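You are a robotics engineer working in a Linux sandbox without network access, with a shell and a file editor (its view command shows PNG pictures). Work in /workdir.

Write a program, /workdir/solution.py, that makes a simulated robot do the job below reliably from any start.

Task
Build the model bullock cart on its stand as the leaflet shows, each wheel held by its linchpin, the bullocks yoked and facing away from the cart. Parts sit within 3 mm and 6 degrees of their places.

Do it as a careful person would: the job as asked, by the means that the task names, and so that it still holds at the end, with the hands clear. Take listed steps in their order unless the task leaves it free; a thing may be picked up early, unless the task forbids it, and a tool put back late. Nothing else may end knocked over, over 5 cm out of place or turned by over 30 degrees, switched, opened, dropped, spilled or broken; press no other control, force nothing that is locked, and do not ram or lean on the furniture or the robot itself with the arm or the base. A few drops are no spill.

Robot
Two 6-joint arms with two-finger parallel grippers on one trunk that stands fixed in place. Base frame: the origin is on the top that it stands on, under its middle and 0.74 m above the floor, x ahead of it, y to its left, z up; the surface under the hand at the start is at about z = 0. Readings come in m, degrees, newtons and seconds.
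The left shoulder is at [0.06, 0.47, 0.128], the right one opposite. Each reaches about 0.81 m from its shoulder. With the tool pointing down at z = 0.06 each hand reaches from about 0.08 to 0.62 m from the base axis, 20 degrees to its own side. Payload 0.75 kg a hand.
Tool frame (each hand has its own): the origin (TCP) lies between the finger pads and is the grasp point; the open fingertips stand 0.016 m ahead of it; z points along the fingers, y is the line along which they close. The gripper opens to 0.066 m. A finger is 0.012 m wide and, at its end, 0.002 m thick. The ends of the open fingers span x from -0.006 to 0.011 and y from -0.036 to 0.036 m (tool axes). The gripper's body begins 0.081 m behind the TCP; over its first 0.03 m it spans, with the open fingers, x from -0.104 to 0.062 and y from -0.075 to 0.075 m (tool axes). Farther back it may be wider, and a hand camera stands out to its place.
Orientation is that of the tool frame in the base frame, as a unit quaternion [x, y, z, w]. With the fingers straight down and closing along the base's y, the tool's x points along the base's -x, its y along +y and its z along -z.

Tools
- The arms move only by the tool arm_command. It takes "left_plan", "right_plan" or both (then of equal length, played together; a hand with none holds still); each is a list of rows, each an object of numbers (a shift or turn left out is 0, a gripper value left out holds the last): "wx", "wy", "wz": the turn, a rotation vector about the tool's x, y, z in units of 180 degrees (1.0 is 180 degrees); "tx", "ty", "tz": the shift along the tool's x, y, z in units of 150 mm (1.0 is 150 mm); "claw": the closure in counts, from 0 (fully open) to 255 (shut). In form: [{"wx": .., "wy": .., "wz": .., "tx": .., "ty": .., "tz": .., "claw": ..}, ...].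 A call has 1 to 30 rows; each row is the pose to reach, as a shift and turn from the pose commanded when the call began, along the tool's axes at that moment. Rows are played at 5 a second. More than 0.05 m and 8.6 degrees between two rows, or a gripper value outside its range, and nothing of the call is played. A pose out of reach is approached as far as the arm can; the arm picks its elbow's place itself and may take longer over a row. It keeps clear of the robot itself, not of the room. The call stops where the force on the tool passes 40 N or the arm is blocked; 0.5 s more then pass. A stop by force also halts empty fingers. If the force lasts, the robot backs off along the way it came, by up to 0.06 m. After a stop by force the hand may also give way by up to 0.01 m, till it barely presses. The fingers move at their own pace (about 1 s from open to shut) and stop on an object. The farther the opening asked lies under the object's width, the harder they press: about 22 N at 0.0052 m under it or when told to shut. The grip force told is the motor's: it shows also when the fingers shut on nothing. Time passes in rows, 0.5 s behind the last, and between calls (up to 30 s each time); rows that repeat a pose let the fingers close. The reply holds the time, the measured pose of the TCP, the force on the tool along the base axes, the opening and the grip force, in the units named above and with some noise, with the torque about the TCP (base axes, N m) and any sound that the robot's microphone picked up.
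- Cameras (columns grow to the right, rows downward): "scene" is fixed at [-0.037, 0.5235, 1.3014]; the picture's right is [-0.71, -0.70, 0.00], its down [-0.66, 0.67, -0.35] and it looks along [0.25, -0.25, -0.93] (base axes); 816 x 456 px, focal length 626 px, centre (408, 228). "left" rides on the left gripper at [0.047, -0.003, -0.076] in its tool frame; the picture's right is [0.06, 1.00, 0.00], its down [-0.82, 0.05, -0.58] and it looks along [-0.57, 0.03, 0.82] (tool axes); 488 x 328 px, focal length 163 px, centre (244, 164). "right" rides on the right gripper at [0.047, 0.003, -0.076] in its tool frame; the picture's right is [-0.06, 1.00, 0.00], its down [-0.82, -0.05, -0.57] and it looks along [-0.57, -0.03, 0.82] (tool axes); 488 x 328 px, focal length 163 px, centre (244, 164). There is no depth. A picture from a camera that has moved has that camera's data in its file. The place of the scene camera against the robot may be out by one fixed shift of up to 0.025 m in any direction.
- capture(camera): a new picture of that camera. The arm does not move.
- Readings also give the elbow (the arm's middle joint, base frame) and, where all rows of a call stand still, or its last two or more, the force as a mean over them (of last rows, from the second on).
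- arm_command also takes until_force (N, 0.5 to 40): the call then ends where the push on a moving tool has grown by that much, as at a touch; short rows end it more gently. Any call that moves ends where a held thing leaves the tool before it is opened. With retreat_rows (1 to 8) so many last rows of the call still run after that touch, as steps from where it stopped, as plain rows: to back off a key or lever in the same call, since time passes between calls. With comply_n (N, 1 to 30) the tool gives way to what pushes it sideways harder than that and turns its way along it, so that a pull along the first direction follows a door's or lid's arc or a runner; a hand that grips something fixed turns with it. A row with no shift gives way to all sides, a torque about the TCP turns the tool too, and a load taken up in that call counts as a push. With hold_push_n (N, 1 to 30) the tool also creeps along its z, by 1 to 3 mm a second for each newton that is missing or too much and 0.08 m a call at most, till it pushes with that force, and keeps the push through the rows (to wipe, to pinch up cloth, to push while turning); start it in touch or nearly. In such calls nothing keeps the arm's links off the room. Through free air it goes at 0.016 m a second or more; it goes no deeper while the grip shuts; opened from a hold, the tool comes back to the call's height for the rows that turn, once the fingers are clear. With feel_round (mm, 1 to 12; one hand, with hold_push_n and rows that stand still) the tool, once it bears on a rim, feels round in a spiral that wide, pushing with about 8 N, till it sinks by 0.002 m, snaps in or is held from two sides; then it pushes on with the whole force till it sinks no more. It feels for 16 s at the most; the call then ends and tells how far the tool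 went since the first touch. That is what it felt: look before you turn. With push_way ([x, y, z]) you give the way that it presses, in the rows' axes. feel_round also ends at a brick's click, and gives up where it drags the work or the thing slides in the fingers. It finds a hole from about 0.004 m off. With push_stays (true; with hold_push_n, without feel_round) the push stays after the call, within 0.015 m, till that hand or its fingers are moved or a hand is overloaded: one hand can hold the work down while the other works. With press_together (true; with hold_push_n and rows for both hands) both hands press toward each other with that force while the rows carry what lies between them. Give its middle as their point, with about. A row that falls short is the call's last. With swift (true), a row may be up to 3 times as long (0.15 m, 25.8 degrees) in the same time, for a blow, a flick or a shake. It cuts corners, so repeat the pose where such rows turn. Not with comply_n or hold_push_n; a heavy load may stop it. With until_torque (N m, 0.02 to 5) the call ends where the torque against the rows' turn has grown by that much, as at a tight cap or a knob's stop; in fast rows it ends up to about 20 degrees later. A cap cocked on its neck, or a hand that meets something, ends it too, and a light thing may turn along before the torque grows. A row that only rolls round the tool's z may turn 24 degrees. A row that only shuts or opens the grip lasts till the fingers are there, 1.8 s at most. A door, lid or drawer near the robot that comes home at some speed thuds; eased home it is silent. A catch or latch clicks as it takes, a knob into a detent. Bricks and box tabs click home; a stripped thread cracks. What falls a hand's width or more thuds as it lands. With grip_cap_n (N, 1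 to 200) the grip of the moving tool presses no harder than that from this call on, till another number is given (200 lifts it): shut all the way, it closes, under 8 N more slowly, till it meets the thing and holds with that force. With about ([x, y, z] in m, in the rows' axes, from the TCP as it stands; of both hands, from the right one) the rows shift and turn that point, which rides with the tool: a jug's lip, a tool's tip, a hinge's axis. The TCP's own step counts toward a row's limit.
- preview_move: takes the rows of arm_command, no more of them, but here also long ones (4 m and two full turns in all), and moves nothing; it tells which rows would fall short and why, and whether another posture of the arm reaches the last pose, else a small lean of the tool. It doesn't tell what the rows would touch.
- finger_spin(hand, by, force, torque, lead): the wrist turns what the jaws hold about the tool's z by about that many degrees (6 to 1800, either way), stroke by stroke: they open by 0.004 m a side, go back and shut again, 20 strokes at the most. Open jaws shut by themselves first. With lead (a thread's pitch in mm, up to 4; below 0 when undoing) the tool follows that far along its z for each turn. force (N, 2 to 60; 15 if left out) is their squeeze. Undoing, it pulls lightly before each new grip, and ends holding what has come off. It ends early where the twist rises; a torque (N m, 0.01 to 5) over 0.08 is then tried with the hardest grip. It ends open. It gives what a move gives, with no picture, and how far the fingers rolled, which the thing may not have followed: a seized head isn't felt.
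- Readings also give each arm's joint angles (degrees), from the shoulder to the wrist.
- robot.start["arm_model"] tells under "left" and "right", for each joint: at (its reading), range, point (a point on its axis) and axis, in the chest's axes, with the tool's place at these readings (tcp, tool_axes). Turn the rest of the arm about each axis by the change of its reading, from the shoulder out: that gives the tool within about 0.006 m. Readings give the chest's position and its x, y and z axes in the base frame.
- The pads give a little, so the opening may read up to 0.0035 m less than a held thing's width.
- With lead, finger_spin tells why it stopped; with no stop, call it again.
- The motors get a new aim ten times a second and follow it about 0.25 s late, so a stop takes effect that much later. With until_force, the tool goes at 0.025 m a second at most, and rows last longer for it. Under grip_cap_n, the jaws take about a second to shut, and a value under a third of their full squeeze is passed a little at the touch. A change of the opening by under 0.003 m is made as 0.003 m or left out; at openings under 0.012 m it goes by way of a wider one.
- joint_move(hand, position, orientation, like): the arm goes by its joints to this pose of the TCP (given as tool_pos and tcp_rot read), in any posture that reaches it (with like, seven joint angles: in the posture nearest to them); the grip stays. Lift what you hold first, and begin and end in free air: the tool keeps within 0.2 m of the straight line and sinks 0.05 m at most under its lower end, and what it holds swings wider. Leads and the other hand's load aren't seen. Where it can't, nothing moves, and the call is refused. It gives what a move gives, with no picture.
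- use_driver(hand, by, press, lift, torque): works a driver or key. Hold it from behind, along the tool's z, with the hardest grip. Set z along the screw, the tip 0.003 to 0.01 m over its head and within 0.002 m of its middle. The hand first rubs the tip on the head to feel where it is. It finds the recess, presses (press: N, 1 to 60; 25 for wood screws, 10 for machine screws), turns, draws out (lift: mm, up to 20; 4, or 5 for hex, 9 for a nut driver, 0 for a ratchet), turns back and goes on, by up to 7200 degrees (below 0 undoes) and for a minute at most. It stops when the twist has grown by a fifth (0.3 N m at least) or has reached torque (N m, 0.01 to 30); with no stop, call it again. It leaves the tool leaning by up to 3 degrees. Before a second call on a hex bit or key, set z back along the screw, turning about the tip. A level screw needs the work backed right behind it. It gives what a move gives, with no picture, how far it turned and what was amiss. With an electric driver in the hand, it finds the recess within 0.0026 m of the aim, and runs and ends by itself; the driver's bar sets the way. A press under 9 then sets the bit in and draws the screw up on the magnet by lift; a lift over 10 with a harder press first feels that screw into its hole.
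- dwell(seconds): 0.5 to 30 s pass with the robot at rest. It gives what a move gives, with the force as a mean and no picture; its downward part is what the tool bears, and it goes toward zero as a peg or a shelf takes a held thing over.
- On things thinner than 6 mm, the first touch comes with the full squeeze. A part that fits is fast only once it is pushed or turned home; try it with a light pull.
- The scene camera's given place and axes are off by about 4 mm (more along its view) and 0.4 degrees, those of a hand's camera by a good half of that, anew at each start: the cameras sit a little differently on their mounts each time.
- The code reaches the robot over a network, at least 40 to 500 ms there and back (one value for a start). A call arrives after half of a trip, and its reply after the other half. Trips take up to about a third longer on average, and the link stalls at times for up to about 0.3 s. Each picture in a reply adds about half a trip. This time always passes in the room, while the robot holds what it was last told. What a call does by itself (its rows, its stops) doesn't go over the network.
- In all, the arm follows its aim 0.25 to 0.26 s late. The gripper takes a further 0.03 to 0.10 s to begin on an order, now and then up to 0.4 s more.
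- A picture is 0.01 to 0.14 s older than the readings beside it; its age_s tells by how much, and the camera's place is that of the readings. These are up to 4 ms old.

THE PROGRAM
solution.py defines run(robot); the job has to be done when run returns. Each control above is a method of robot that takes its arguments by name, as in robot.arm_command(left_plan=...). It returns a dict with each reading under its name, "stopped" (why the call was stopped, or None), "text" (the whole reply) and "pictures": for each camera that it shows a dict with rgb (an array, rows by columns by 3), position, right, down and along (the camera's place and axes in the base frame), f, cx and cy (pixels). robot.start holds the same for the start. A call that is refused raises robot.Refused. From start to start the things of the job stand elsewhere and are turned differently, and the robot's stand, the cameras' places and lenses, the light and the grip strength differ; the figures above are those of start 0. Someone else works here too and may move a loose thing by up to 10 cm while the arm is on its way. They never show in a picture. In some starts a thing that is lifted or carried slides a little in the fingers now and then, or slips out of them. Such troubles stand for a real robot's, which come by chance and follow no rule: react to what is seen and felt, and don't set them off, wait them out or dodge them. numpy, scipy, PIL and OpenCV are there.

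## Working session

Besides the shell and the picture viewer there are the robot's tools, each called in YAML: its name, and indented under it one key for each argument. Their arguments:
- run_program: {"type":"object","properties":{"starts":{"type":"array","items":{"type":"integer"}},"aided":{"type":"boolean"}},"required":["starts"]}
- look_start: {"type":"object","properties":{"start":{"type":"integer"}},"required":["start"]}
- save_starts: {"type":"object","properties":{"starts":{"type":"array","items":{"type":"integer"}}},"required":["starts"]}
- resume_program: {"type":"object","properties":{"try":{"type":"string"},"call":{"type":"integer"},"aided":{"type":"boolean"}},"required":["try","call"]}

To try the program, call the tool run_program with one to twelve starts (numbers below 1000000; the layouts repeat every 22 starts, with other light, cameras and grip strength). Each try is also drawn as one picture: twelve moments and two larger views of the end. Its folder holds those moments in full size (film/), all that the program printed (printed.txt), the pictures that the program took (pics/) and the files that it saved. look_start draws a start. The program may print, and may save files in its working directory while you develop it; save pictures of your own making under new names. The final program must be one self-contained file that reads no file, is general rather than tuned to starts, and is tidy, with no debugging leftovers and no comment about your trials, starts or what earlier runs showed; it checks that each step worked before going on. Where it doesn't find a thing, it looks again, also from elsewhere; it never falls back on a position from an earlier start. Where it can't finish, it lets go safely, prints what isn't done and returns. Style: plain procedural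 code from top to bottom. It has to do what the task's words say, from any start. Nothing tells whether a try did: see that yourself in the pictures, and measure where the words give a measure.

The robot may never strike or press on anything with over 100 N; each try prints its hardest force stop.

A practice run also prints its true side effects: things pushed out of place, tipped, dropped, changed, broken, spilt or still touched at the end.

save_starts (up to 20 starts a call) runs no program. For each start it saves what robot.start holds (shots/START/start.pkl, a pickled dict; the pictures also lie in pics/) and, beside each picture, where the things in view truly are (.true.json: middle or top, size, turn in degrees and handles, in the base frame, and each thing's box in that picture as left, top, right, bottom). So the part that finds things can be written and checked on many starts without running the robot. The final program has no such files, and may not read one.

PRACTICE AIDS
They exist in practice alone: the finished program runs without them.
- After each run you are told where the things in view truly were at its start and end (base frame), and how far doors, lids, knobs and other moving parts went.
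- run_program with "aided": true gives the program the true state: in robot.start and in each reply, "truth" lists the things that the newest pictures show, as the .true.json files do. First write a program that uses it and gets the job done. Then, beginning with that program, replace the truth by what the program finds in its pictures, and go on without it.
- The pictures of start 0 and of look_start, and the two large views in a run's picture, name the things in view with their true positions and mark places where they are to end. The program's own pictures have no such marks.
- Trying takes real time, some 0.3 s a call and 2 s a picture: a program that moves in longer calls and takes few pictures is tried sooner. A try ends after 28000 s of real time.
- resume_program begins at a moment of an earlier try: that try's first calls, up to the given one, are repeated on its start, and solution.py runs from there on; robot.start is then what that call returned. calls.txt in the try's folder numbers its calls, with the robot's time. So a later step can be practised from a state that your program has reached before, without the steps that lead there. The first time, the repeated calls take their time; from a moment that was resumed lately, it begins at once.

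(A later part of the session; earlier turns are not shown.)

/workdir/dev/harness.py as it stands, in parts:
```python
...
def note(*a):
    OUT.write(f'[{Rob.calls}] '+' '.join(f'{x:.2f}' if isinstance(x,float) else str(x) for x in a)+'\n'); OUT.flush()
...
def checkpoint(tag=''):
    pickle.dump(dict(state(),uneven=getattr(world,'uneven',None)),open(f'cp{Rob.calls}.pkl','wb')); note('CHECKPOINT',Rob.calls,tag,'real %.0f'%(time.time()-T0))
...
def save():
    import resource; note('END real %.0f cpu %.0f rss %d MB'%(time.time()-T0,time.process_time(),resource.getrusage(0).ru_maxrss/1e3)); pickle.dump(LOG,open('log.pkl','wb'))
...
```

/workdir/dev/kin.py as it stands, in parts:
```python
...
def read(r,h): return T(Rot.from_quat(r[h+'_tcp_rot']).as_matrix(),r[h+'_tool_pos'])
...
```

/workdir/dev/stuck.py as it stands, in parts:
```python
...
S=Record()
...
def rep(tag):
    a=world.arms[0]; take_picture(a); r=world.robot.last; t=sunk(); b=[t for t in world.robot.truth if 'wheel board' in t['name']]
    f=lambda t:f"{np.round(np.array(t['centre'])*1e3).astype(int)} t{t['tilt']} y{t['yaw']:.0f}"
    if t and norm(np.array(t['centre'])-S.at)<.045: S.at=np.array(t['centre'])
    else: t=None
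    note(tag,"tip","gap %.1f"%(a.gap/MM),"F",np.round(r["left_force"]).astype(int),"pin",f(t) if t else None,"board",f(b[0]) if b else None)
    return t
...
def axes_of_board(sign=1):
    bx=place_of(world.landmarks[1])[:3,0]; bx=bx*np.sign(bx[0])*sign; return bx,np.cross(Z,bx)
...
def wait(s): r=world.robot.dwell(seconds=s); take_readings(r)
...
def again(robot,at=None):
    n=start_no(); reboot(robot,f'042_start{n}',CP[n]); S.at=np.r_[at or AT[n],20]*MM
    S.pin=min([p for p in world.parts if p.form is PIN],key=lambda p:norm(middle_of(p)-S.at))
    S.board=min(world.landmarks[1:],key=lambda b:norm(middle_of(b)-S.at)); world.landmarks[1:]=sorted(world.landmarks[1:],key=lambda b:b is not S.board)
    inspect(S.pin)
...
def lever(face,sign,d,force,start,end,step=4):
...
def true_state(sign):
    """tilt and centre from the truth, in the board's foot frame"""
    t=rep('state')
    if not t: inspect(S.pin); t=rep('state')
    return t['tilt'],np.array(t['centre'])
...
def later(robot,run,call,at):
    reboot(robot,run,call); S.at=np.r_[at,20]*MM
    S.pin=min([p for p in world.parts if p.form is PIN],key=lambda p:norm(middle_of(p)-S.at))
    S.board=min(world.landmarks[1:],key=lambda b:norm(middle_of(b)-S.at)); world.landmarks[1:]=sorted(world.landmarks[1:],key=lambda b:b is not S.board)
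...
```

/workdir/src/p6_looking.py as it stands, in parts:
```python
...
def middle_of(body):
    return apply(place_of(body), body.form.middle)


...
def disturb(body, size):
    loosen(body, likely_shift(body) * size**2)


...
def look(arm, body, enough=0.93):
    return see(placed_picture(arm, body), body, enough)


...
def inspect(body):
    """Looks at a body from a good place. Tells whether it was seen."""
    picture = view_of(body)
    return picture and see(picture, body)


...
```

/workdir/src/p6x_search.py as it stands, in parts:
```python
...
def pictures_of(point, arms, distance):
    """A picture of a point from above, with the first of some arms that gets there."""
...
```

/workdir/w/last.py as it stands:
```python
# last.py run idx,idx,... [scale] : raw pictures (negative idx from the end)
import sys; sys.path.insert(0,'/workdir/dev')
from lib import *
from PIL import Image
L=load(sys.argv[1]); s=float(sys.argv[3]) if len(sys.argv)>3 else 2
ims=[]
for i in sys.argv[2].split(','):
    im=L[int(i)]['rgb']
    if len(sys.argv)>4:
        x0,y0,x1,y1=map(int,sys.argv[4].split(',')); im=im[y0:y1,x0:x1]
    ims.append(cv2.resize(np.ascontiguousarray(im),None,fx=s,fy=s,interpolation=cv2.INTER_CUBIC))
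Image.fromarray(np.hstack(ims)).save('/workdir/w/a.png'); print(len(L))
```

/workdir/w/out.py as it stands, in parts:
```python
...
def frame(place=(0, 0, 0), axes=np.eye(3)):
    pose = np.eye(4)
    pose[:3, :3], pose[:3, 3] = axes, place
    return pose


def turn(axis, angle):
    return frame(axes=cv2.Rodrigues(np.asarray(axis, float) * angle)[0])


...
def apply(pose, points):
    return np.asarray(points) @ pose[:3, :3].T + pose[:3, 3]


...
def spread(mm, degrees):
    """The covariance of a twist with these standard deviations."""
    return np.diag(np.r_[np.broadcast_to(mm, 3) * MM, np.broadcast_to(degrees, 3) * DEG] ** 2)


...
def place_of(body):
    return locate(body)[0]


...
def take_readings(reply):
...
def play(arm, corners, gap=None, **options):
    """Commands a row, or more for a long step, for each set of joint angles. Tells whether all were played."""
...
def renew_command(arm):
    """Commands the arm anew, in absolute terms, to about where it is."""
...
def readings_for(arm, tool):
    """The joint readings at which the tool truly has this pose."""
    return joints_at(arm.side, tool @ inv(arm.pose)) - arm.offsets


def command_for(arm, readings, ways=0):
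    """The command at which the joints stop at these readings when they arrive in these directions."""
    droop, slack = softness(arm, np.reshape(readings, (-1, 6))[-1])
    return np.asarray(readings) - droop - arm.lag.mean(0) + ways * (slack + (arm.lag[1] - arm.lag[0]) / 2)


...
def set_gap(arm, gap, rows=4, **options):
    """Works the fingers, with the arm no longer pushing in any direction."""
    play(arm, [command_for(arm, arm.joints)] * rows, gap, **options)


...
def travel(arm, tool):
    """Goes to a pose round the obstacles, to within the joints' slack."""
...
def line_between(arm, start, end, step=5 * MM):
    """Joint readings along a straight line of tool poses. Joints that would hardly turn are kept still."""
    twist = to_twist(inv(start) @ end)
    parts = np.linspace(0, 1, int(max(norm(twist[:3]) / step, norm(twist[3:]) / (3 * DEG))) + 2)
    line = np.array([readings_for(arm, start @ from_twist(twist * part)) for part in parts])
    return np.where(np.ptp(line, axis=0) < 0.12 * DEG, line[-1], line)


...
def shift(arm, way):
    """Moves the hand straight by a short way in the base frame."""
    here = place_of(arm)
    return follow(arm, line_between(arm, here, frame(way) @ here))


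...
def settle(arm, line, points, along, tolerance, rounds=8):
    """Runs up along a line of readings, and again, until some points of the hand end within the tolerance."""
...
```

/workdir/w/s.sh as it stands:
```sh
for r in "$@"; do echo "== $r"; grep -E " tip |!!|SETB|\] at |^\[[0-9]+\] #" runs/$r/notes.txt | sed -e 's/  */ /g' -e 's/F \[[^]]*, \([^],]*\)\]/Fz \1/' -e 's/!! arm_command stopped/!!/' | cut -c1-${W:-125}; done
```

View /workdir/w/a.png

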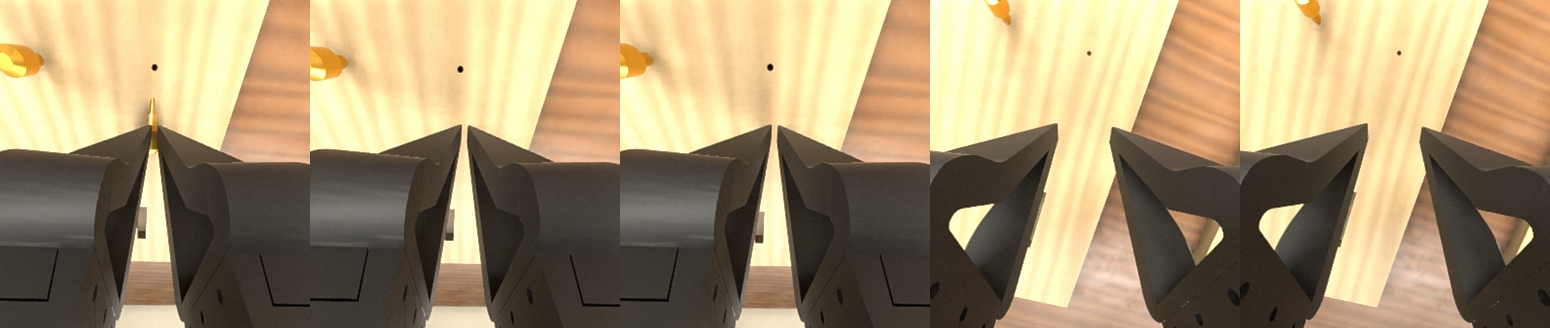

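View /workdir/runs/047_start8/film.png

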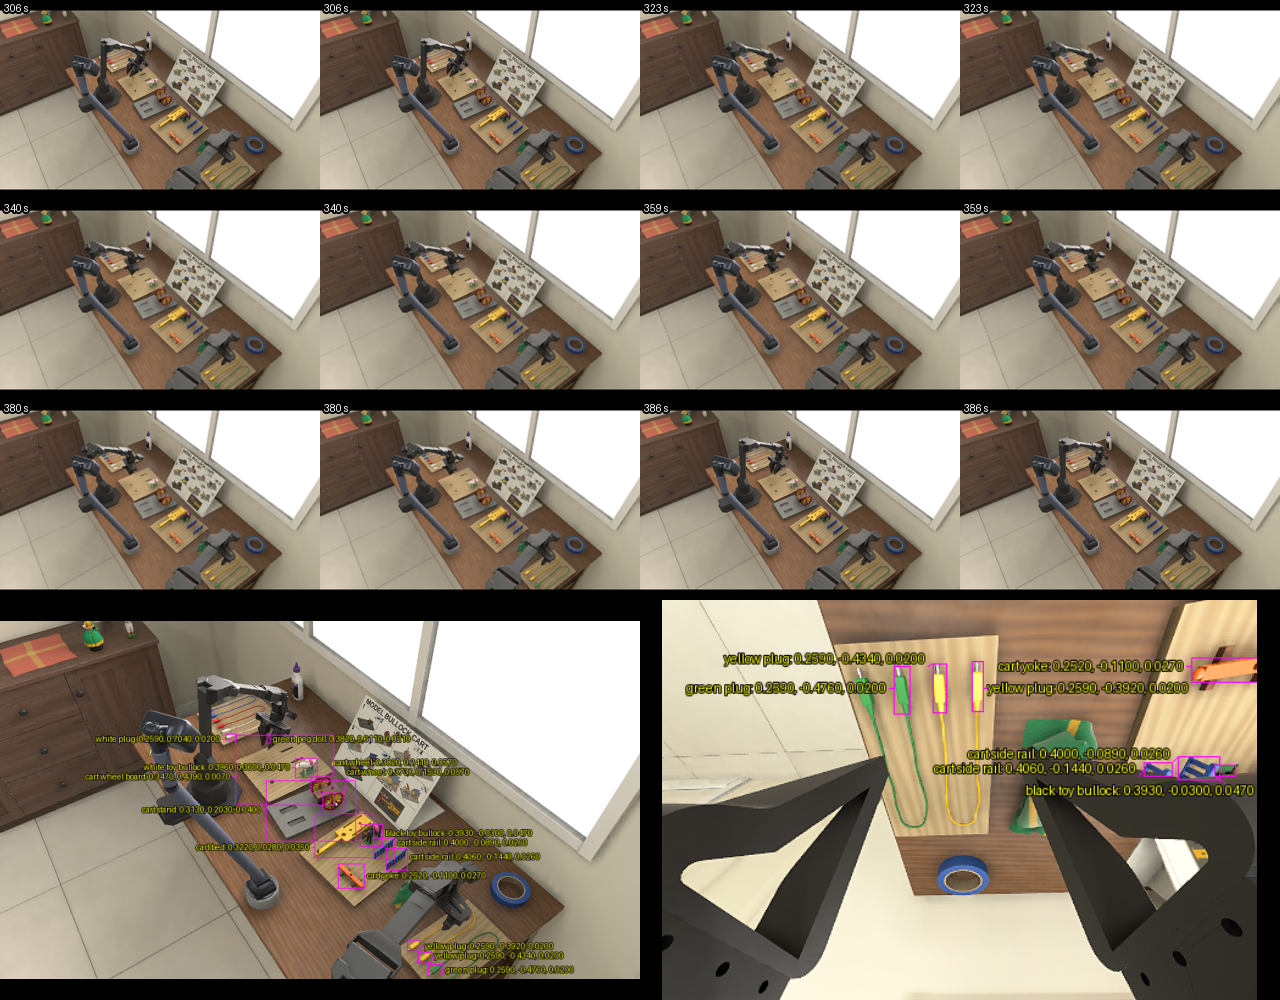

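```bash
cd /workdir && cat >> dev/stuck.py <<'E'
def resync():
    a=world.arms[0]; take_readings(world.robot.last)
    for a in world.arms: renew_command(a)
def hunt():
    a=world.arms[0]
    for p in [(.22,.52),(.18,.62),(.18,.36),(.38,.5),(.3,.68),(.2,.2)]:
        pictures_of(np.r_[p,.02],[a],.22); P=[t for t in world.robot.truth if 'linchpin' in t['name']]
        note('# hunt',p,[(np.round(np.array(t['centre'])*1e3).tolist(),t['tilt']) for t in P])
        if len(P)>1: break
E
cat > solution.py <<'E'
import sys; sys.path.insert(0,'/workdir/dev')
from stuck import *
def run(robot):
  try:
    later(robot,'047_start8',204,(317,524)); resync(); hunt()
  finally: save()
E
```

```text
(no output)
```

resume_program:
  try: "047_start8"
  call: 228
  aided: true

```text
start 8: the program ran to its end; ended at 395 s after 6 calls; force stops 1, the hardest at 40 N; side effects: none; picture: runs/048_start8/film.png
truly, at the start (base frame, m): cart stand middle [0.313, 0.203, 0.04], turned -95.0 degrees; cart wheel middle [0.397, 0.523, 0.044], turned 1.0 degrees; brass linchpin middle [0.31, 0.524, 0.02], turned -15.0 degrees; cart side rail middle [0.4, -0.089, 0.026], turned -84.0 degrees; cart wheel middle [0.399, 0.448, 0.044], turned 1.0 degrees; brass linchpin middle [0.258, 0.465, 0.023], turned -89.0 degrees; cart side rail middle [0.406, -0.144, 0.026], turned -84.0 degrees; white toy bullock middle [0.39, 0.368, 0.047], turned -89.0 degrees; black toy bullock middle [0.393, -0.03, 0.047], turned -84.0 degrees; cart bed middle [0.322, 0.028, 0.035], turned -84.0 degrees; cart yoke middle [0.252, -0.11, 0.027], turned -84.0 degrees; green peg doll middle [0.382, 0.611, 0.021], turned -102.0 degrees; cart body board middle [0.326, -0.052, 0.011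], turned -84.0 degrees; green cloth middle [0.388, -0.278, 0.024], its own corners [[0.388, -0.267, 0.001], [0.304, -0.326, 0.002], [0.439, -0.246, 0.033], [0.515, -0.295, 0.001]], 17% lying open; cart leaflet middle [0.603, 0.141, 0.133], turned -90.0 degrees; cart wheel board middle [0.339, 0.447, 0.007], turned -89.0 degrees
truly, at the end (base frame, m): cart stand middle [0.313, 0.203, 0.04], turned -95.0 degrees; cart wheel middle [0.373, 0.153, 0.057], turned -5.0 degrees; brass linchpin middle [-0.037, 0.817, 0.006], turned 143.0 degrees; cart side rail middle [0.4, -0.089, 0.026], turned -84.0 degrees; cart wheel middle [0.382, 0.241, 0.057], turned 174.0 degrees; brass linchpin middle [0.267, 0.46, 0.023], turned -90.0 degrees; cart side rail middle [0.406, -0.144, 0.026], turned -84.0 degrees; white toy bullock middle [0.396, 0.36, 0.047], turned -91.0 degrees; black toy bullock middle [0.393, -0.03, 0.047], turned -84.0 degrees; cart bed middle [0.322, 0.028, 0.035], turned -84.0 degrees; cart yoke middle [0.252, -0.11, 0.027], turned -84.0 degrees; green peg doll middle [0.382, 0.611, 0.021], turned -102.0 degrees; yellow plug middle [0.259, -0.434, 0.02], turned -90.0 degrees; yellow plug middle [0.259, -0.392, 0.02], turned -90.0 degrees; green plug middle [0.259, -0.476, 0.02], turned -90.0 degrees; white plug middle [0.259, 0.704, 0.02], turned -90.0 degrees
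```

```bash
cd /workdir && W=150 sh w/s.sh 048_start8
```

```text
== 048_start8
[208] # hunt (0.22, 0.52) [([267.0, 460.0, 23.0], 1)]
[210] # hunt (0.18, 0.62) [([-37.0, 817.0, 6.0], 90), ([267.0, 460.0, 23.0], 1)]
```

```bash
cd /workdir && cat >> dev/stuck.py <<'E'
def pinch(sign,tilt,c,h,depth,moves,cap=200,lean=0,gap=21):
    """moves: (forward, up, turn) about the pinch"""
    a=world.arms[0]; bx,by=axes_of_board(sign); F=frame(c,np.c_[bx,by,Z]); u=np.array([np.sin(tilt*DEG),0,np.cos(tilt*DEG)])
    R=np.c_[-X,Y,-Z]*(sign,sign,1)
    def T(x=0,z=0,t=0): return F@frame(((h-18.5)*u+(x,0,z))*MM)@turn(Y,(lean+t)*DEG)@frame(np.zeros(3),R)@frame((depth*Z-TIP)*MM)
    put(S.pin,F@turn(Y,tilt*DEG)@frame(np.array([0,0,-18.5])*MM),spread(1,3))
    set_gap(a,gap*MM); travel(a,T(0,30)); look(a,S.pin); rep('above')
    c2=middle_of(S.pin); note('# est',c2/MM,np.arccos(place_of(S.pin)[2,2])/DEG); F[:3,3]=c2
    settle(a,line_between(a,T(0,25),T()),FINGERTIPS,1,.7*MM,4); rep('at')
    set_gap(a,0,**({} if cap==200 else dict(grip_cap_n=cap))); rep('shut'); last=readings_for(a,T())
    for m in moves:
        q=readings_for(a,T(*m)); c=command_for(a,q,np.sign(q-last)); last=q
        ok=play(a,[c,c]); at=apply(inv(T(*m))@place_of(a),TIP*MM)/MM-TIP
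        t=rep(f'{m} off {at.round(1)}'.replace(', ',','))
        if a.gap<2*MM: break
E
cat > solution.py <<'E'
import sys; sys.path.insert(0,'/workdir/dev')
from stuck import *
def run(robot):
  try:
    later(robot,'047_start8',186,(320,525)); wait(8); t,c=true_state(1); checkpoint('58')
    pinch(1,t,c,30,2,[(1,-2,0),(1,-4,5),(2,-6,10),(2,-7,15),(2,-7,20),(2,-3,25),(2,3,25),(2,10,25),(2,25,25)])
  finally: save()
E
```

```text
(no output)
```

resume_program:
  try: "047_start8"
  call: 186
  aided: true

```text
start 8: the program ran to its end; ended at 363 s after 15 calls; force stops 0; side effects: none; picture: runs/049_start8/film.png
truly, at the start (base frame, m): cart stand middle [0.313, 0.203, 0.04], turned -95.0 degrees; cart wheel middle [0.397, 0.523, 0.044], turned 1.0 degrees; brass linchpin middle [0.31, 0.524, 0.02], turned -15.0 degrees; cart side rail middle [0.4, -0.089, 0.026], turned -84.0 degrees; cart wheel middle [0.399, 0.448, 0.044], turned 1.0 degrees; brass linchpin middle [0.258, 0.465, 0.023], turned -89.0 degrees; cart side rail middle [0.406, -0.144, 0.026], turned -84.0 degrees; white toy bullock middle [0.39, 0.368, 0.047], turned -89.0 degrees; black toy bullock middle [0.393, -0.03, 0.047], turned -84.0 degrees; cart bed middle [0.322, 0.028, 0.035], turned -84.0 degrees; cart yoke middle [0.252, -0.11, 0.027], turned -84.0 degrees; green peg doll middle [0.382, 0.611, 0.021], turned -102.0 degrees; cart body board middle [0.326, -0.052, 0.011], turned -84.0 degrees; green cloth middle [0.388, -0.278, 0.024], its own corners [[0.388, -0.267, 0.001], [0.304, -0.326, 0.002], [0.439, -0.246, 0.033], [0.515, -0.295, 0.001]], 17% lying open; cart leaflet middle [0.603, 0.141, 0.133], turned -90.0 degrees; cart wheel board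 middle [0.339, 0.447, 0.007], turned -89.0 degrees
truly, at the end (base frame, m): cart stand middle [0.313, 0.203, 0.04], turned -95.0 degrees; cart wheel middle [0.373, 0.153, 0.057], turned -5.0 degrees; brass linchpin middle [0.345, 0.531, 0.02], turned -20.0 degrees; cart side rail middle [0.4, -0.089, 0.026], turned -84.0 degrees; cart wheel middle [0.382, 0.241, 0.057], turned 174.0 degrees; brass linchpin middle [0.283, 0.482, 0.023], turned -103.0 degrees; cart side rail middle [0.406, -0.144, 0.026], turned -84.0 degrees; white toy bullock middle [0.396, 0.362, 0.047], turned -100.0 degrees; black toy bullock middle [0.393, -0.03, 0.047], turned -84.0 degrees; cart bed middle [0.322, 0.028, 0.035], turned -84.0 degrees; cart yoke middle [0.252, -0.11, 0.027], turned -84.0 degrees; cart wheel board middle [0.359, 0.449, 0.007], turned -99.0 degrees; yellow plug middle [0.259, -0.434, 0.02], turned -90.0 degrees; yellow plug middle [0.259, -0.392, 0.02], turned -90.0 degrees; green plug middle [0.259, -0.476, 0.02], turned -90.0 degrees; white plug middle [0.259, 0.704, 0.02], turned -90.0 degrees
```

```bash
cd /workdir && W=130 sh w/s.sh 049_start8
```

```text
== 049_start8
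[188] state tip gap 30.2 F [ 0 -1 -1] pin [321 527 19] t58 y-14 board [345 448 7] t0 y-91
[192] above tip gap 21.3 F [-8 -1 1] pin [321 526 19] t58 y-12 board [345 448 7] t0 y-91
[192] # est [334.66 522.87 19.31] 62.77
[196] at tip gap 21.3 F [2 2 5] pin [321 526 19] t58 y-12 board [345 448 7] t0 y-91
[198] shut tip gap 9.3 F [-11 -3 2] pin [345 531 20] t52 y-19 board [359 449 7] t0 y-99
[199] !! in row 1 (left hand): the held thing left the tool; the commanded pose is now the measured one t: 361.3 left joints allow
[201] (1,-2,0) off [ 1.8 1.4 -0.8] tip gap 0.0 F [-2 0 -1] pin [345 531 20] t51 y-19 board [359 449 7] t0 y-99
```

```bash
cd /workdir && grep pic runs/049_start8/notes.txt | cut -c1-100; python3 w/last.py 049_start8 1,3,4,5 2 160,70,330,230
```

```text
[191]  pic1 l left linchpin n76 s0.96 m0.76 e2.4 x8 WIDE 
6
```

View /workdir/w/a.png

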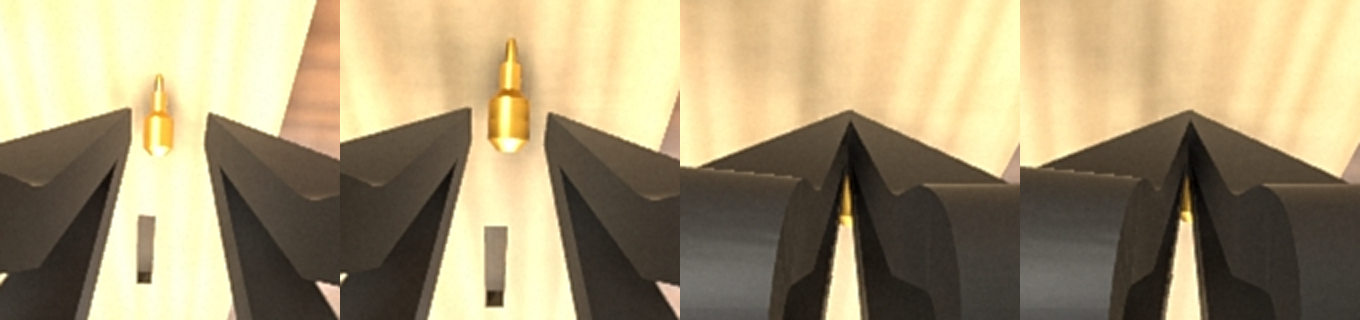

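```bash
cd /workdir && cat >> dev/stuck.py <<'E'
def tilt_of(pin): return np.arccos(place_of(pin)[2,2])/DEG
def spot(sign,tilt=58,mm=8):
    """find the leaning pin near where it was"""
    pin=S.pin; disturb(S.board,2); bx,by=axes_of_board(sign)
    F=frame(np.r_[middle_of(pin)[:2],.0195],np.c_[bx,by,Z])
    put(pin,F@turn(Y,tilt*DEG)@frame(np.array([0,0,-18.5])*MM),spread((mm,mm/2,1),(4,12,4)))
    ok=[inspect(pin),inspect(pin)]; note('# spot',ok,middle_of(pin)/MM,tilt_of(pin),'board',middle_of(S.board)/MM); rep('spot')
def flatten(sign,gap=4,end=10.5,h=30,lean=0,rows=3,forward=0,across=False):
    a=world.arms[0]; pin=S.pin; bx,by=axes_of_board(sign); R=np.c_[Y,X,-Z] if across else np.c_[-X,Y,-Z]*(sign,sign,1)
    def T(z,x=0): return frame(np.r_[apply(place_of(pin),Z*h*MM)[:2],apply(place_of(S.board),Z*.014)[2]],np.c_[bx,by,Z])@frame(np.array([x,0,z])*MM)@turn(Y,lean*DEG)@frame(np.zeros(3),R)@frame(-TIP*MM)
    set_gap(a,12*MM); travel(a,T(48)); look(a,pin); settle(a,line_between(a,T(45),T(26)),FINGERTIPS,1,1*MM,3); look(a,pin)
    set_gap(a,gap*MM); settle(a,line_between(a,T(40),T(23)),FINGERTIPS,1,.7*MM,3); rep('over'); note('# pin',middle_of(pin)/MM,tilt_of(pin))
    Q=np.array([readings_for(a,T(z,x)) for z,x in np.linspace((23,0),(end,forward),rows+1)]); C=command_for(a,Q[1:],np.sign(Q[-1]-Q[0]))
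    play(a,list(C)+[C[-1]]); at=apply(inv(T(end,forward))@place_of(a),TIP*MM)/MM-TIP; rep(f'down {at.round(1)}')
    wait(1); rep('waited'); shift(a,Z*.003); rep('eased'); shift(a,Z*.035); set_gap(a,.03); rep('up')
E
cat > solution.py <<'E'
import sys; sys.path.insert(0,'/workdir/dev')
from stuck import *
def run(robot):
  try:
    later(robot,'049_start8',188,(321,525)); put(S.pin,frame((.334,.523,0)),spread(1,1)); spot(1); checkpoint('spotted')
    flatten(1,h=31); checkpoint('flat'); wait(2); rep('end'); hunt()
  finally: save()
E
```

```text
(no output)
```

resume_program:
  try: "049_start8"
  call: 188
  aided: true

```text
start 8: the program ran to its end; ended at 389 s after 30 calls; force stops 0; side effects: none; picture: runs/050_start8/film.png
truly, at the start (base frame, m): cart stand middle [0.313, 0.203, 0.04], turned -95.0 degrees; cart wheel middle [0.397, 0.523, 0.044], turned 1.0 degrees; brass linchpin middle [0.31, 0.524, 0.02], turned -15.0 degrees; cart side rail middle [0.4, -0.089, 0.026], turned -84.0 degrees; cart wheel middle [0.399, 0.448, 0.044], turned 1.0 degrees; brass linchpin middle [0.258, 0.465, 0.023], turned -89.0 degrees; cart side rail middle [0.406, -0.144, 0.026], turned -84.0 degrees; white toy bullock middle [0.39, 0.368, 0.047], turned -89.0 degrees; black toy bullock middle [0.393, -0.03, 0.047], turned -84.0 degrees; cart bed middle [0.322, 0.028, 0.035], turned -84.0 degrees; cart yoke middle [0.252, -0.11, 0.027], turned -84.0 degrees; green peg doll middle [0.382, 0.611, 0.021], turned -102.0 degrees; cart body board middle [0.326, -0.052, 0.011], turned -84.0 degrees; green cloth middle [0.388, -0.278, 0.024], its own corners [[0.388, -0.267, 0.001], [0.304, -0.326, 0.002], [0.439, -0.246, 0.033], [0.515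, -0.295, 0.001]], 17% lying open; cart leaflet middle [0.603, 0.141, 0.133], turned -90.0 degrees; cart wheel board middle [0.339, 0.447, 0.007], turned -89.0 degrees
truly, at the end (base frame, m): cart stand middle [0.313, 0.203, 0.04], turned -95.0 degrees; cart wheel middle [0.373, 0.153, 0.057], turned -5.0 degrees; brass linchpin middle [0.282, 0.538, 0.02], turned -12.0 degrees; cart side rail middle [0.4, -0.089, 0.026], turned -84.0 degrees; cart wheel middle [0.382, 0.241, 0.057], turned 174.0 degrees; brass linchpin middle [0.262, 0.481, 0.023], turned -95.0 degrees; cart side rail middle [0.406, -0.144, 0.026], turned -84.0 degrees; white toy bullock middle [0.387, 0.376, 0.047], turned -92.0 degrees; black toy bullock middle [0.393, -0.03, 0.047], turned -84.0 degrees; cart bed middle [0.322, 0.028, 0.035], turned -84.0 degrees; cart yoke middle [0.252, -0.11, 0.027], turned -84.0 degrees; green peg doll middle [0.382, 0.611, 0.021], turned -102.0 degrees; yellow plug middle [0.259, -0.434, 0.02], turned -90.0 degrees; yellow plug middle [0.259, -0.392, 0.02], turned -90.0 degrees; green plug middle [0.259, -0.476, 0.02], turned -90.0 degrees; white plug middle [0.259, 0.704, 0.02], turned -90.0 degrees
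```

```bash
cd /workdir && W=130 sh w/s.sh 050_start8
```

```text
== 050_start8
[192] # spot [True, True] [335.34 523.56 18.14] 58.79 board [355.94 443.81 6.65]
[193] spot tip gap 30.2 F [2 1 5] pin [321 527 19] t58 y-12 board [345 448 7] t0 y-91
[203] over tip gap 4.6 F [ 1 -1 4] pin [321 527 19] t58 y-15 board [345 448 7] t0 y-91
[203] # pin [335.42 523.58 18.42] 58.96
[205] down [-2.9 -4.5 -5.2] tip gap 4.2 F [ 0 -6 32] pin [321 527 18] t66 y-18 board [345 449 7] t0 y-91
[207] waited tip gap 4.6 F [-6 -9 10] pin [318 536 19] t70 y-18 board [343 457 7] t0 y-91
[209] eased tip gap 4.7 F [ 5 2 -9] pin [317 537 19] t66 y-20 board [342 458 7] t0 y-92
[212] up tip gap 29.6 F [2 0 0] pin [282 538 20] t57 y-13 board [341 457 7] t0 y-92
[214] end tip gap 29.6 F [ 2 1 -1] pin [282 538 20] t54 y-13 board [341 457 7] t0 y-92
[216] # hunt (0.22, 0.52) [([282.0, 538.0, 20.0], 55)]
[218] # hunt (0.18, 0.62) [([282.0, 538.0, 20.0], 55), ([262.0, 481.0, 23.0], 3)]
```

```bash
cd /workdir && python3 - <<'E'
s=open('dev/stuck.py').read()
a=s.index("    Q=np.array([readings_for(a,T(z,x)) for z,x in np.linspace((23,0)")
s=s[:a]+'''    q=readings_for(a,T(23)); ways=np.sign(readings_for(a,T(10))-q)
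    for z,x,n in stages:
        c=command_for(a,readings_for(a,T(z,x)),ways); ok=play(a,list(np.linspace(a.command,c,n+1)[1:])+[c]); at=apply(inv(T(z,x))@place_of(a),TIP*MM)/MM-TIP; t=rep(f'{z} {at.round(1)}')
        if t and t['tilt']>80 or not ok: break
    shift(a,Z*.035); set_gap(a,.03); rep('up')
'''
s=s.replace("def flatten(sign,gap=4,end=10.5,h=30,lean=0,rows=3,forward=0,across=False):","def flatten(sign,stages,gap=4,h=30,lean=0,across=False):")
open('dev/stuck.py','w').write(s)
E
cat > solution.py <<'E'
import sys; sys.path.insert(0,'/workdir/dev')
from stuck import *
def run(robot):
  try:
    later(robot,'050_start8',193,(321,527))
    flatten(1,[(12,0,3),(10,0,3),(8,0,4),(6,0,4),(5,0,4),(4,0,4),(3,0,4),(2,0,4)],gap=3,h=32); checkpoint('flat'); wait(2); rep('end'); hunt()
  finally: save()
E
```

```text
(no output)
```

resume_program:
  try: "050_start8"
  call: 193
  aided: true

```text
start 8: the program ran to its end; ended at 408 s after 39 calls; force stops 0; side effects: none; picture: runs/051_start8/film.png
truly, at the start (base frame, m): cart stand middle [0.313, 0.203, 0.04], turned -95.0 degrees; cart wheel middle [0.397, 0.523, 0.044], turned 1.0 degrees; brass linchpin middle [0.31, 0.524, 0.02], turned -15.0 degrees; cart side rail middle [0.4, -0.089, 0.026], turned -84.0 degrees; cart wheel middle [0.399, 0.448, 0.044], turned 1.0 degrees; brass linchpin middle [0.258, 0.465, 0.023], turned -89.0 degrees; cart side rail middle [0.406, -0.144, 0.026], turned -84.0 degrees; white toy bullock middle [0.39, 0.368, 0.047], turned -89.0 degrees; black toy bullock middle [0.393, -0.03, 0.047], turned -84.0 degrees; cart bed middle [0.322, 0.028, 0.035], turned -84.0 degrees; cart yoke middle [0.252, -0.11, 0.027], turned -84.0 degrees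; green peg doll middle [0.382, 0.611, 0.021], turned -102.0 degrees; cart body board middle [0.326, -0.052, 0.011], turned -84.0 degrees; green cloth middle [0.388, -0.278, 0.024], its own corners [[0.388, -0.267, 0.001], [0.304, -0.326, 0.002], [0.439, -0.246, 0.033], [0.515, -0.295, 0.001]], 17% lying open; cart leaflet middle [0.603, 0.141, 0.133], turned -90.0 degrees; cart wheel board middle [0.339, 0.447, 0.007], turned -89.0 degrees
truly, at the end (base frame, m): cart stand middle [0.313, 0.203, 0.04], turned -95.0 degrees; cart wheel middle [0.373, 0.153, 0.057], turned -5.0 degrees; brass linchpin middle [0.324, 0.542, 0.022], turned -8.0 degrees; cart side rail middle [0.4, -0.089, 0.026], turned -84.0 degrees; cart wheel middle [0.382, 0.241, 0.057], turned 174.0 degrees; brass linchpin middle [0.277, 0.484, 0.023], turned -80.0 degrees; cart side rail middle [0.406, -0.144, 0.026], turned -84.0 degrees; white toy bullock middle [0.404, 0.383, 0.047], turned -91.0 degrees; black toy bullock middle [0.393, -0.03, 0.047], turned -84.0 degrees; cart bed middle [0.322, 0.028, 0.035], turned -84.0 degrees; cart yoke middle [0.252, -0.11, 0.027], turned -84.0 degrees; green peg doll middle [0.382, 0.611, 0.021], turned -102.0 degrees; yellow plug middle [0.259, -0.434, 0.02], turned -90.0 degrees; yellow plug middle [0.259, -0.392, 0.02], turned -90.0 degrees; green plug middle [0.259, -0.476, 0.02], turned -90.0 degrees; cart wheel board middle [0.357, 0.463, 0.007], turned -91.0 degrees
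```

```bash
cd /workdir && W=130 sh w/s.sh 051_start8
```

```text
== 051_start8
[203] over tip gap 2.7 F [1 0 6] pin [321 527 19] t58 y-15 board [345 448 7] t0 y-91
[203] # pin [335.34 523.69 18.29] 59.07
[205] 12 [-2. -3.7 -3.2] tip gap 2.1 F [-2 -3 15] pin [321 527 19] t67 y-23 board [345 448 7] t0 y-91
[207] 10 [-1.7 -0.8 -0.8] tip gap 2.7 F [-3 -3 7] pin [321 534 18] t73 y-20 board [345 455 7] t0 y-91
[209] 8 [-2.3 1.2 -2.5] tip gap 2.9 F [-1 3 4] pin [321 535 18] t73 y-20 board [346 457 7] t0 y-91
[211] 6 [-3.5 1.3 -3.9] tip gap 2.7 F [-5 -5 18] pin [322 536 18] t73 y-19 board [347 458 7] t0 y-91
[213] 5 [-3.6 0.4 -4.5] tip gap 2.7 F [-3 -1 16] pin [322 534 18] t73 y-19 board [348 456 7] t0 y-90
[215] 4 [-4.4 0.3 -5.5] tip gap 2.5 F [ 3 2 19] pin [323 534 18] t73 y-19 board [349 457 7] t0 y-89
[217] 3 [-5.4 0.1 -6.2] tip gap 2.5 F [-6 -5 25] pin [324 534 18] t73 y-18 board [350 456 7] t0 y-89
[219] 2 [-6.3 -0.5 -7.3] tip gap 2.5 F [-2 -2 22] pin [324 534 18] t73 y-17 board [351 456 7] t0 y-89
[222] up tip gap 29.6 F [1 0 4] pin [327 541 24] t39 y-10 board [357 462 7] t0 y-91
[224] end tip gap 29.6 F [ 0 -1 3] pin [326 542 23] t37 y-8 board [357 463 7] t0 y-91
[226] # hunt (0.22, 0.52) [([325.0, 542.0, 22.0], 35)]
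[228] # hunt (0.18, 0.62) []
[230] # hunt (0.18, 0.36) []
[232] # hunt (0.38, 0.5) [([324.0, 542.0, 22.0], 30), ([277.0, 484.0, 23.0], 0)]
```

```bash
cd /workdir && cat > solution.py <<'E'
import sys; sys.path.insert(0,'/workdir/dev')
from stuck import *
def run(robot):
  try:
    again(robot); lever('near',1,15,8,0,35,7); checkpoint('levered')
    for k in range(4): wait(8); rep('waited')
    spot(1); checkpoint('spotted')
  finally: save()
E
```

```text
(no output)
```

resume_program:
  try: "042_start14"
  call: 133
  aided: true

```text
start 14: the program ran to its end; ended at 318 s after 43 calls; force stops 3, the hardest at 40 N; side effects: none; picture: runs/052_start14/film.png
truly, at the start (base frame, m): cart stand middle [0.327, 0.197, 0.04], turned -91.0 degrees; cart wheel middle [0.393, 0.521, 0.044], turned 1.0 degrees; brass linchpin middle [0.236, 0.608, 0.006], turned -137.0 degrees; cart side rail middle [0.403, -0.085, 0.026], turned -88.0 degrees; cart wheel middle [0.394, 0.446, 0.044], turned 1.0 degrees; brass linchpin middle [0.217, 0.465, 0.02], turned 97.0 degrees; cart side rail middle [0.406, -0.14, 0.026], turned -88.0 degrees; white toy bullock middle [0.384, 0.366, 0.047], turned -89.0 degrees; black toy bullock middle [0.401, -0.025, 0.047], turned -88.0 degrees; cart bed middle [0.333, 0.037, 0.035], turned -88.0 degrees; cart yoke middle [0.254, -0.096, 0.027], turned -88.0 degrees; green peg doll middle [0.254, 0.395, 0.025], turned -89.0 degrees; cart body board middle [0.332, -0.043, 0.011], turned -88.0 degrees; green cloth middle [0.388, -0.278, 0.024], its own corners [[0.388, -0.267, 0.001], [0.304, -0.326, 0.002], [0.439, -0.246, 0.033], [0.515, -0.295, 0.001]], 17% lying open; cart leaflet middle [0.61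, 0.19, 0.133], turned -90.0 degrees; cart wheel board middle [0.334, 0.445, 0.007], turned -89.0 degrees
truly, at the end (base frame, m): cart stand middle [0.327, 0.197, 0.04], turned -91.0 degrees; cart wheel middle [0.393, 0.241, 0.057], turned 178.0 degrees; brass linchpin middle [0.236, 0.608, 0.006], turned -137.0 degrees; cart side rail middle [0.403, -0.085, 0.026], turned -88.0 degrees; cart wheel middle [0.392, 0.152, 0.057], turned 179.0 degrees; brass linchpin middle [0.227, 0.465, 0.02], turned 115.0 degrees; cart side rail middle [0.406, -0.14, 0.026], turned -88.0 degrees; white toy bullock middle [0.391, 0.365, 0.047], turned -90.0 degrees; black toy bullock middle [0.401, -0.025, 0.047], turned -88.0 degrees; cart bed middle [0.333, 0.037, 0.035], turned -88.0 degrees; cart yoke middle [0.254, -0.096, 0.027], turned -88.0 degrees; green peg doll middle [0.261, 0.394, 0.025], turned -89.0 degrees; cart wheel board middle [0.342, 0.444, 0.007], turned -90.0 degrees; yellow plug middle [0.259, -0.434, 0.02], turned -90.0 degrees; yellow plug middle [0.259, -0.392, 0.02], turned -90.0 degrees; green plug middle [0.259, -0.476, 0.02], turned -90.0 degrees
```

```bash
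cd /workdir && W=130 sh w/s.sh 052_start14
```

```text
== 052_start14
[137] #strain [np.float64(0.2), np.float64(0.0), np.float64(0.0)] clear [np.float64(1.3), np.float64(1.3)] [-0.71 2.85 48.24 -1.04
[143] before tip gap 2.8 F [ 1 -1 5] pin [218 465 20] t0 y97 board [334 445 7] t0 y-89
[145] 0 piv [-14.3 -0.2 0.7] tip gap 2.8 F [0 0 4] pin [218 465 20] t0 y97 board [334 445 7] t0 y-89
[147] 0 piv [-14.5 -0.2 0.6] tip gap 2.8 F [ 3 -1 0] pin [218 465 20] t0 y97 board [334 445 7] t0 y-89
[149] 7 piv [-16. 0.3 -0.1] tip gap 2.8 F [-5 0 1] pin [218 465 20] t0 y97 board [334 445 7] t0 y-89
[150] !! in row 2 (left hand): the force on the tool passed its limit at 40 N (the readings are from after the stop); the commande
[152] 14 piv [-17.6 0.4 0.2] tip gap 2.8 F [-1 1 1] pin [219 465 20] t1 y97 board [335 445 7] t0 y-89
[154] 21 piv [-19.1 1.1 0.4] tip gap 3.1 F [-8 -4 4] pin [221 467 20] t2 y119 board [337 446 7] t0 y-90
[155] !! in row 2 (left hand): the force on the tool passed its limit at 40 N (the readings are from after the stop); the commande
[157] 28 piv [-22.7 2.3 1.7] tip gap 2.8 F [ 1 -1 -1] pin [222 465 19] t2 y119 board [339 445 7] t0 y-89
[158] !! in row 2 (left hand): the force on the tool passed its limit at 40 N (the readings are from after the stop); the commande
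[160] 35 piv [-22.5 2.5 3.5] tip gap 2.8 F [-1 1 2] pin [226 466 20] t7 y119 board [342 444 7] t0 y-90
[163] off tip gap 39.7 F [ 0 0 -1] pin [225 465 20] t17 y118 board [342 444 7] t0 y-90
[165] waited tip gap 39.7 F [ 1 0 -2] pin [226 466 20] t27 y116 board [342 444 7] t0 y-90
[167] waited tip gap 39.7 F [0 0 0] pin [227 465 20] t30 y116 board [342 444 7] t0 y-90
[169] waited tip gap 39.7 F [1 0 0] pin [227 466 20] t32 y116 board [342 444 7] t0 y-90
[171] waited tip gap 39.7 F [1 0 0] pin [227 465 20] t35 y115 board [342 444 7] t0 y-90
[175] # spot [True, True] [225.3 465.07 19.24] 38.62 board [340.02 444.46 6.66]
[176] spot tip gap 39.7 F [0 0 4] pin [227 465 20] t38 y114 board [342 444 7] t0 y-90
```

```bash
cd /workdir && cat > solution.py <<'E'
import sys; sys.path.insert(0,'/workdir/dev')
from stuck import *
def run(robot):
  try:
    later(robot,'052_start14',175,(227,465))
    for k in range(2): wait(30); rep('waited')
    spot(1,55); checkpoint('spotted')
    flatten(1,[(18,0,3),(16,0,4),(14,-2,4),(13,-4,4),(12,-6,4),(11,-8,4),(10,-10,4),(9,-12,4)],gap=3,h=30); checkpoint('flat'); wait(2); rep('end'); hunt()
  finally: save()
E
python3 - <<'E'
s=open('/workdir/dev/stuck.py').read()
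s=s.replace("if len(P)>1: break","if len(P)>1 or P and norm(np.array(P[0]['centre'])-S.at)<.03: break")
open('/workdir/dev/stuck.py','w').write(s)
E
```

```text
(no output)
```

resume_program:
  try: "052_start14"
  call: 175
  aided: true

```text
start 14: the program crashed; ended at 317 s after 0 calls; force stops 3, the hardest at 40 N; side effects: none; picture: runs/053_start14/film.png
truly, at the start (base frame, m): cart stand middle [0.327, 0.197, 0.04], turned -91.0 degrees; cart wheel middle [0.393, 0.521, 0.044], turned 1.0 degrees; brass linchpin middle [0.236, 0.608, 0.006], turned -137.0 degrees; cart side rail middle [0.403, -0.085, 0.026], turned -88.0 degrees; cart wheel middle [0.394, 0.446, 0.044], turned 1.0 degrees; brass linchpin middle [0.217, 0.465, 0.02], turned 97.0 degrees; cart side rail middle [0.406, -0.14, 0.026], turned -88.0 degrees; white toy bullock middle [0.384, 0.366, 0.047], turned -89.0 degrees; black toy bullock middle [0.401, -0.025, 0.047], turned -88.0 degrees; cart bed middle [0.333, 0.037, 0.035], turned -88.0 degrees; cart yoke middle [0.254, -0.096, 0.027], turned -88.0 degrees; green peg doll middle [0.254, 0.395, 0.025], turned -89.0 degrees; cart body board middle [0.332, -0.043, 0.011], turned -88.0 degrees; green cloth middle [0.388, -0.278, 0.024], its own corners [[0.388, -0.267, 0.001], [0.304, -0.326, 0.002], [0.439, -0.246, 0.033], [0.515, -0.295, 0.001]], 17% lying open; cart leaflet middle [0.61, 0.19, 0.133], turned -90.0 degrees; cart wheel board middle [0.334, 0.445, 0.007], turned -89.0 degrees
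truly, at the end (base frame, m): cart stand middle [0.327, 0.197, 0.04], turned -91.0 degrees; cart wheel middle [0.393, 0.241, 0.057], turned 178.0 degrees; brass linchpin middle [0.236, 0.608, 0.006], turned -137.0 degrees; cart side rail middle [0.403, -0.085, 0.026], turned -88.0 degrees; cart wheel middle [0.392, 0.152, 0.057], turned 179.0 degrees; brass linchpin middle [0.227, 0.466, 0.02], turned 115.0 degrees; cart side rail middle [0.406, -0.14, 0.026], turned -88.0 degrees; white toy bullock middle [0.391, 0.365, 0.047], turned -90.0 degrees; black toy bullock middle [0.401, -0.025, 0.047], turned -88.0 degrees; cart bed middle [0.333, 0.037, 0.035], turned -88.0 degrees; cart yoke middle [0.254, -0.096, 0.027], turned -88.0 degrees; green peg doll middle [0.261, 0.394, 0.025], turned -89.0 degrees; cart wheel board middle [0.342, 0.444, 0.007], turned -90.0 degrees; yellow plug middle [0.259, -0.434, 0.02], turned -90.0 degrees; yellow plug middle [0.259, -0.392, 0.02], turned -90.0 degrees; green plug middle [0.259, -0.476, 0.02], turned -90.0 degrees
Traceback (most recent call last):
  File "solution.py", line 5, in run
    later(robot,'052_start14',175,(227,465))
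    ~~~~~^^^^^^^^^^^^^^^^^^^^^^^^^^^^^^^^^^^
  File "/workdir/dev/stuck.py", line 102, in later
    reboot(robot,run,call); S.at=np.r_[at,20]*MM
    ~~~~~~^^^^^^^^^^^^^^^^
  File "/workdir/dev/harness.py", line 116, in reboot
    restore(pickle.load(open(f'/workdir/runs/{run}/cp{call}.pkl','rb'))); Rob.calls=call
                        ~~~~^^^^^^^^^^^^^^^^^^^^^^^^^^^^^^^^^^^^^^^^^^
FileNotFoundError: [Errno 2] No such file or directory: '/workdir/runs/052_start14/cp175.pkl'
```

```bash
cd /workdir && W=130 sh w/s.sh 053_start14
```

```text
== 053_start14
```

```bash
cd /workdir && sed -i 's/,175,/,176,/' solution.py
```

```text
(no output)
```

resume_program:
  try: "052_start14"
  call: 176
  aided: true

```text
start 14: the program ran to its end; ended at 421 s after 32 calls; force stops 0; side effects: none; picture: runs/054_start14/film.png
truly, at the start (base frame, m): cart stand middle [0.327, 0.197, 0.04], turned -91.0 degrees; cart wheel middle [0.393, 0.521, 0.044], turned 1.0 degrees; brass linchpin middle [0.236, 0.608, 0.006], turned -137.0 degrees; cart side rail middle [0.403, -0.085, 0.026], turned -88.0 degrees; cart wheel middle [0.394, 0.446, 0.044], turned 1.0 degrees; brass linchpin middle [0.217, 0.465, 0.02], turned 97.0 degrees; cart side rail middle [0.406, -0.14, 0.026], turned -88.0 degrees; white toy bullock middle [0.384, 0.366, 0.047], turned -89.0 degrees; black toy bullock middle [0.401, -0.025, 0.047], turned -88.0 degrees; cart bed middle [0.333, 0.037, 0.035], turned -88.0 degrees; cart yoke middle [0.254, -0.096, 0.027], turned -88.0 degrees; green peg doll middle [0.254, 0.395, 0.025], turned -89.0 degrees; cart body board middle [0.332, -0.043, 0.011], turned -88.0 degrees; green cloth middle [0.388, -0.278, 0.024],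 its own corners [[0.388, -0.267, 0.001], [0.304, -0.326, 0.002], [0.439, -0.246, 0.033], [0.515, -0.295, 0.001]], 17% lying open; cart leaflet middle [0.61, 0.19, 0.133], turned -90.0 degrees; cart wheel board middle [0.334, 0.445, 0.007], turned -89.0 degrees
truly, at the end (base frame, m): cart stand middle [0.327, 0.197, 0.04], turned -91.0 degrees; brass linchpin middle [0.236, 0.608, 0.006], turned -137.0 degrees; cart side rail middle [0.403, -0.085, 0.026], turned -88.0 degrees; cart wheel middle [0.392, 0.152, 0.057], turned 179.0 degrees; brass linchpin middle [0.229, 0.477, 0.02], turned 100.0 degrees; cart side rail middle [0.406, -0.14, 0.026], turned -88.0 degrees; white toy bullock middle [0.392, 0.363, 0.047], turned -89.0 degrees; black toy bullock middle [0.401, -0.025, 0.047], turned -88.0 degrees; cart bed middle [0.333, 0.037, 0.035], turned -88.0 degrees; cart yoke middle [0.254, -0.096, 0.027], turned -88.0 degrees; green peg doll middle [0.262, 0.392, 0.025], turned -90.0 degrees; yellow plug middle [0.259, -0.434, 0.02], turned -90.0 degrees; yellow plug middle [0.259, -0.392, 0.02], turned -90.0 degrees; green plug middle [0.259, -0.476, 0.02], turned -90.0 degrees; green plug middle [0.259, -0.518, 0.02], turned -90.0 degrees; cart wheel board middle [0.342, 0.443, 0.007], turned -90.0 degrees
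```

```bash
cd /workdir && W=130 sh w/s.sh 054_start14
```

```text
== 054_start14
[178] waited tip gap 39.7 F [0 0 1] pin [231 465 20] t55 y108 board [342 444 7] t0 y-90
[180] waited tip gap 39.7 F [-1 0 0] pin [231 465 20] t55 y108 board [342 444 7] t0 y-90
[184] # spot [True, True] [228.71 464.39 19.12] 56.98 board [340.47 444.29 6.7 ]
[185] spot tip gap 39.7 F [1 0 4] pin [231 465 20] t55 y108 board [342 444 7] t0 y-90
[195] over tip gap 3.7 F [0 0 4] pin [231 465 20] t55 y108 board [342 444 7] t0 y-90
[195] # pin [228.68 464.43 19.26] 56.55
[197] 18 [-0.5 1.4 0.1] tip gap 3.4 F [0 1 8] pin [231 464 19] t62 y104 board [342 443 7] t0 y-90
[199] 16 [-0.4 1.5 -0. ] tip gap 3.1 F [-1 2 10] pin [231 465 19] t68 y101 board [342 444 7] t0 y-90
[201] 14 [0.5 1.3 0.3] tip gap 3.7 F [4 1 3] pin [229 477 20] t90 y100 board [342 443 7] t0 y-90
[204] up tip gap 29.5 F [ 2 -1 2] pin [229 477 20] t90 y100 board [342 443 7] t0 y-90
[206] end tip gap 29.5 F [1 0 1] pin [229 477 20] t90 y100 board [342 443 7] t0 y-90
[208] # hunt (0.22, 0.52) [([236.0, 608.0, 6.0], 90), ([229.0, 477.0, 20.0], 90)]
```

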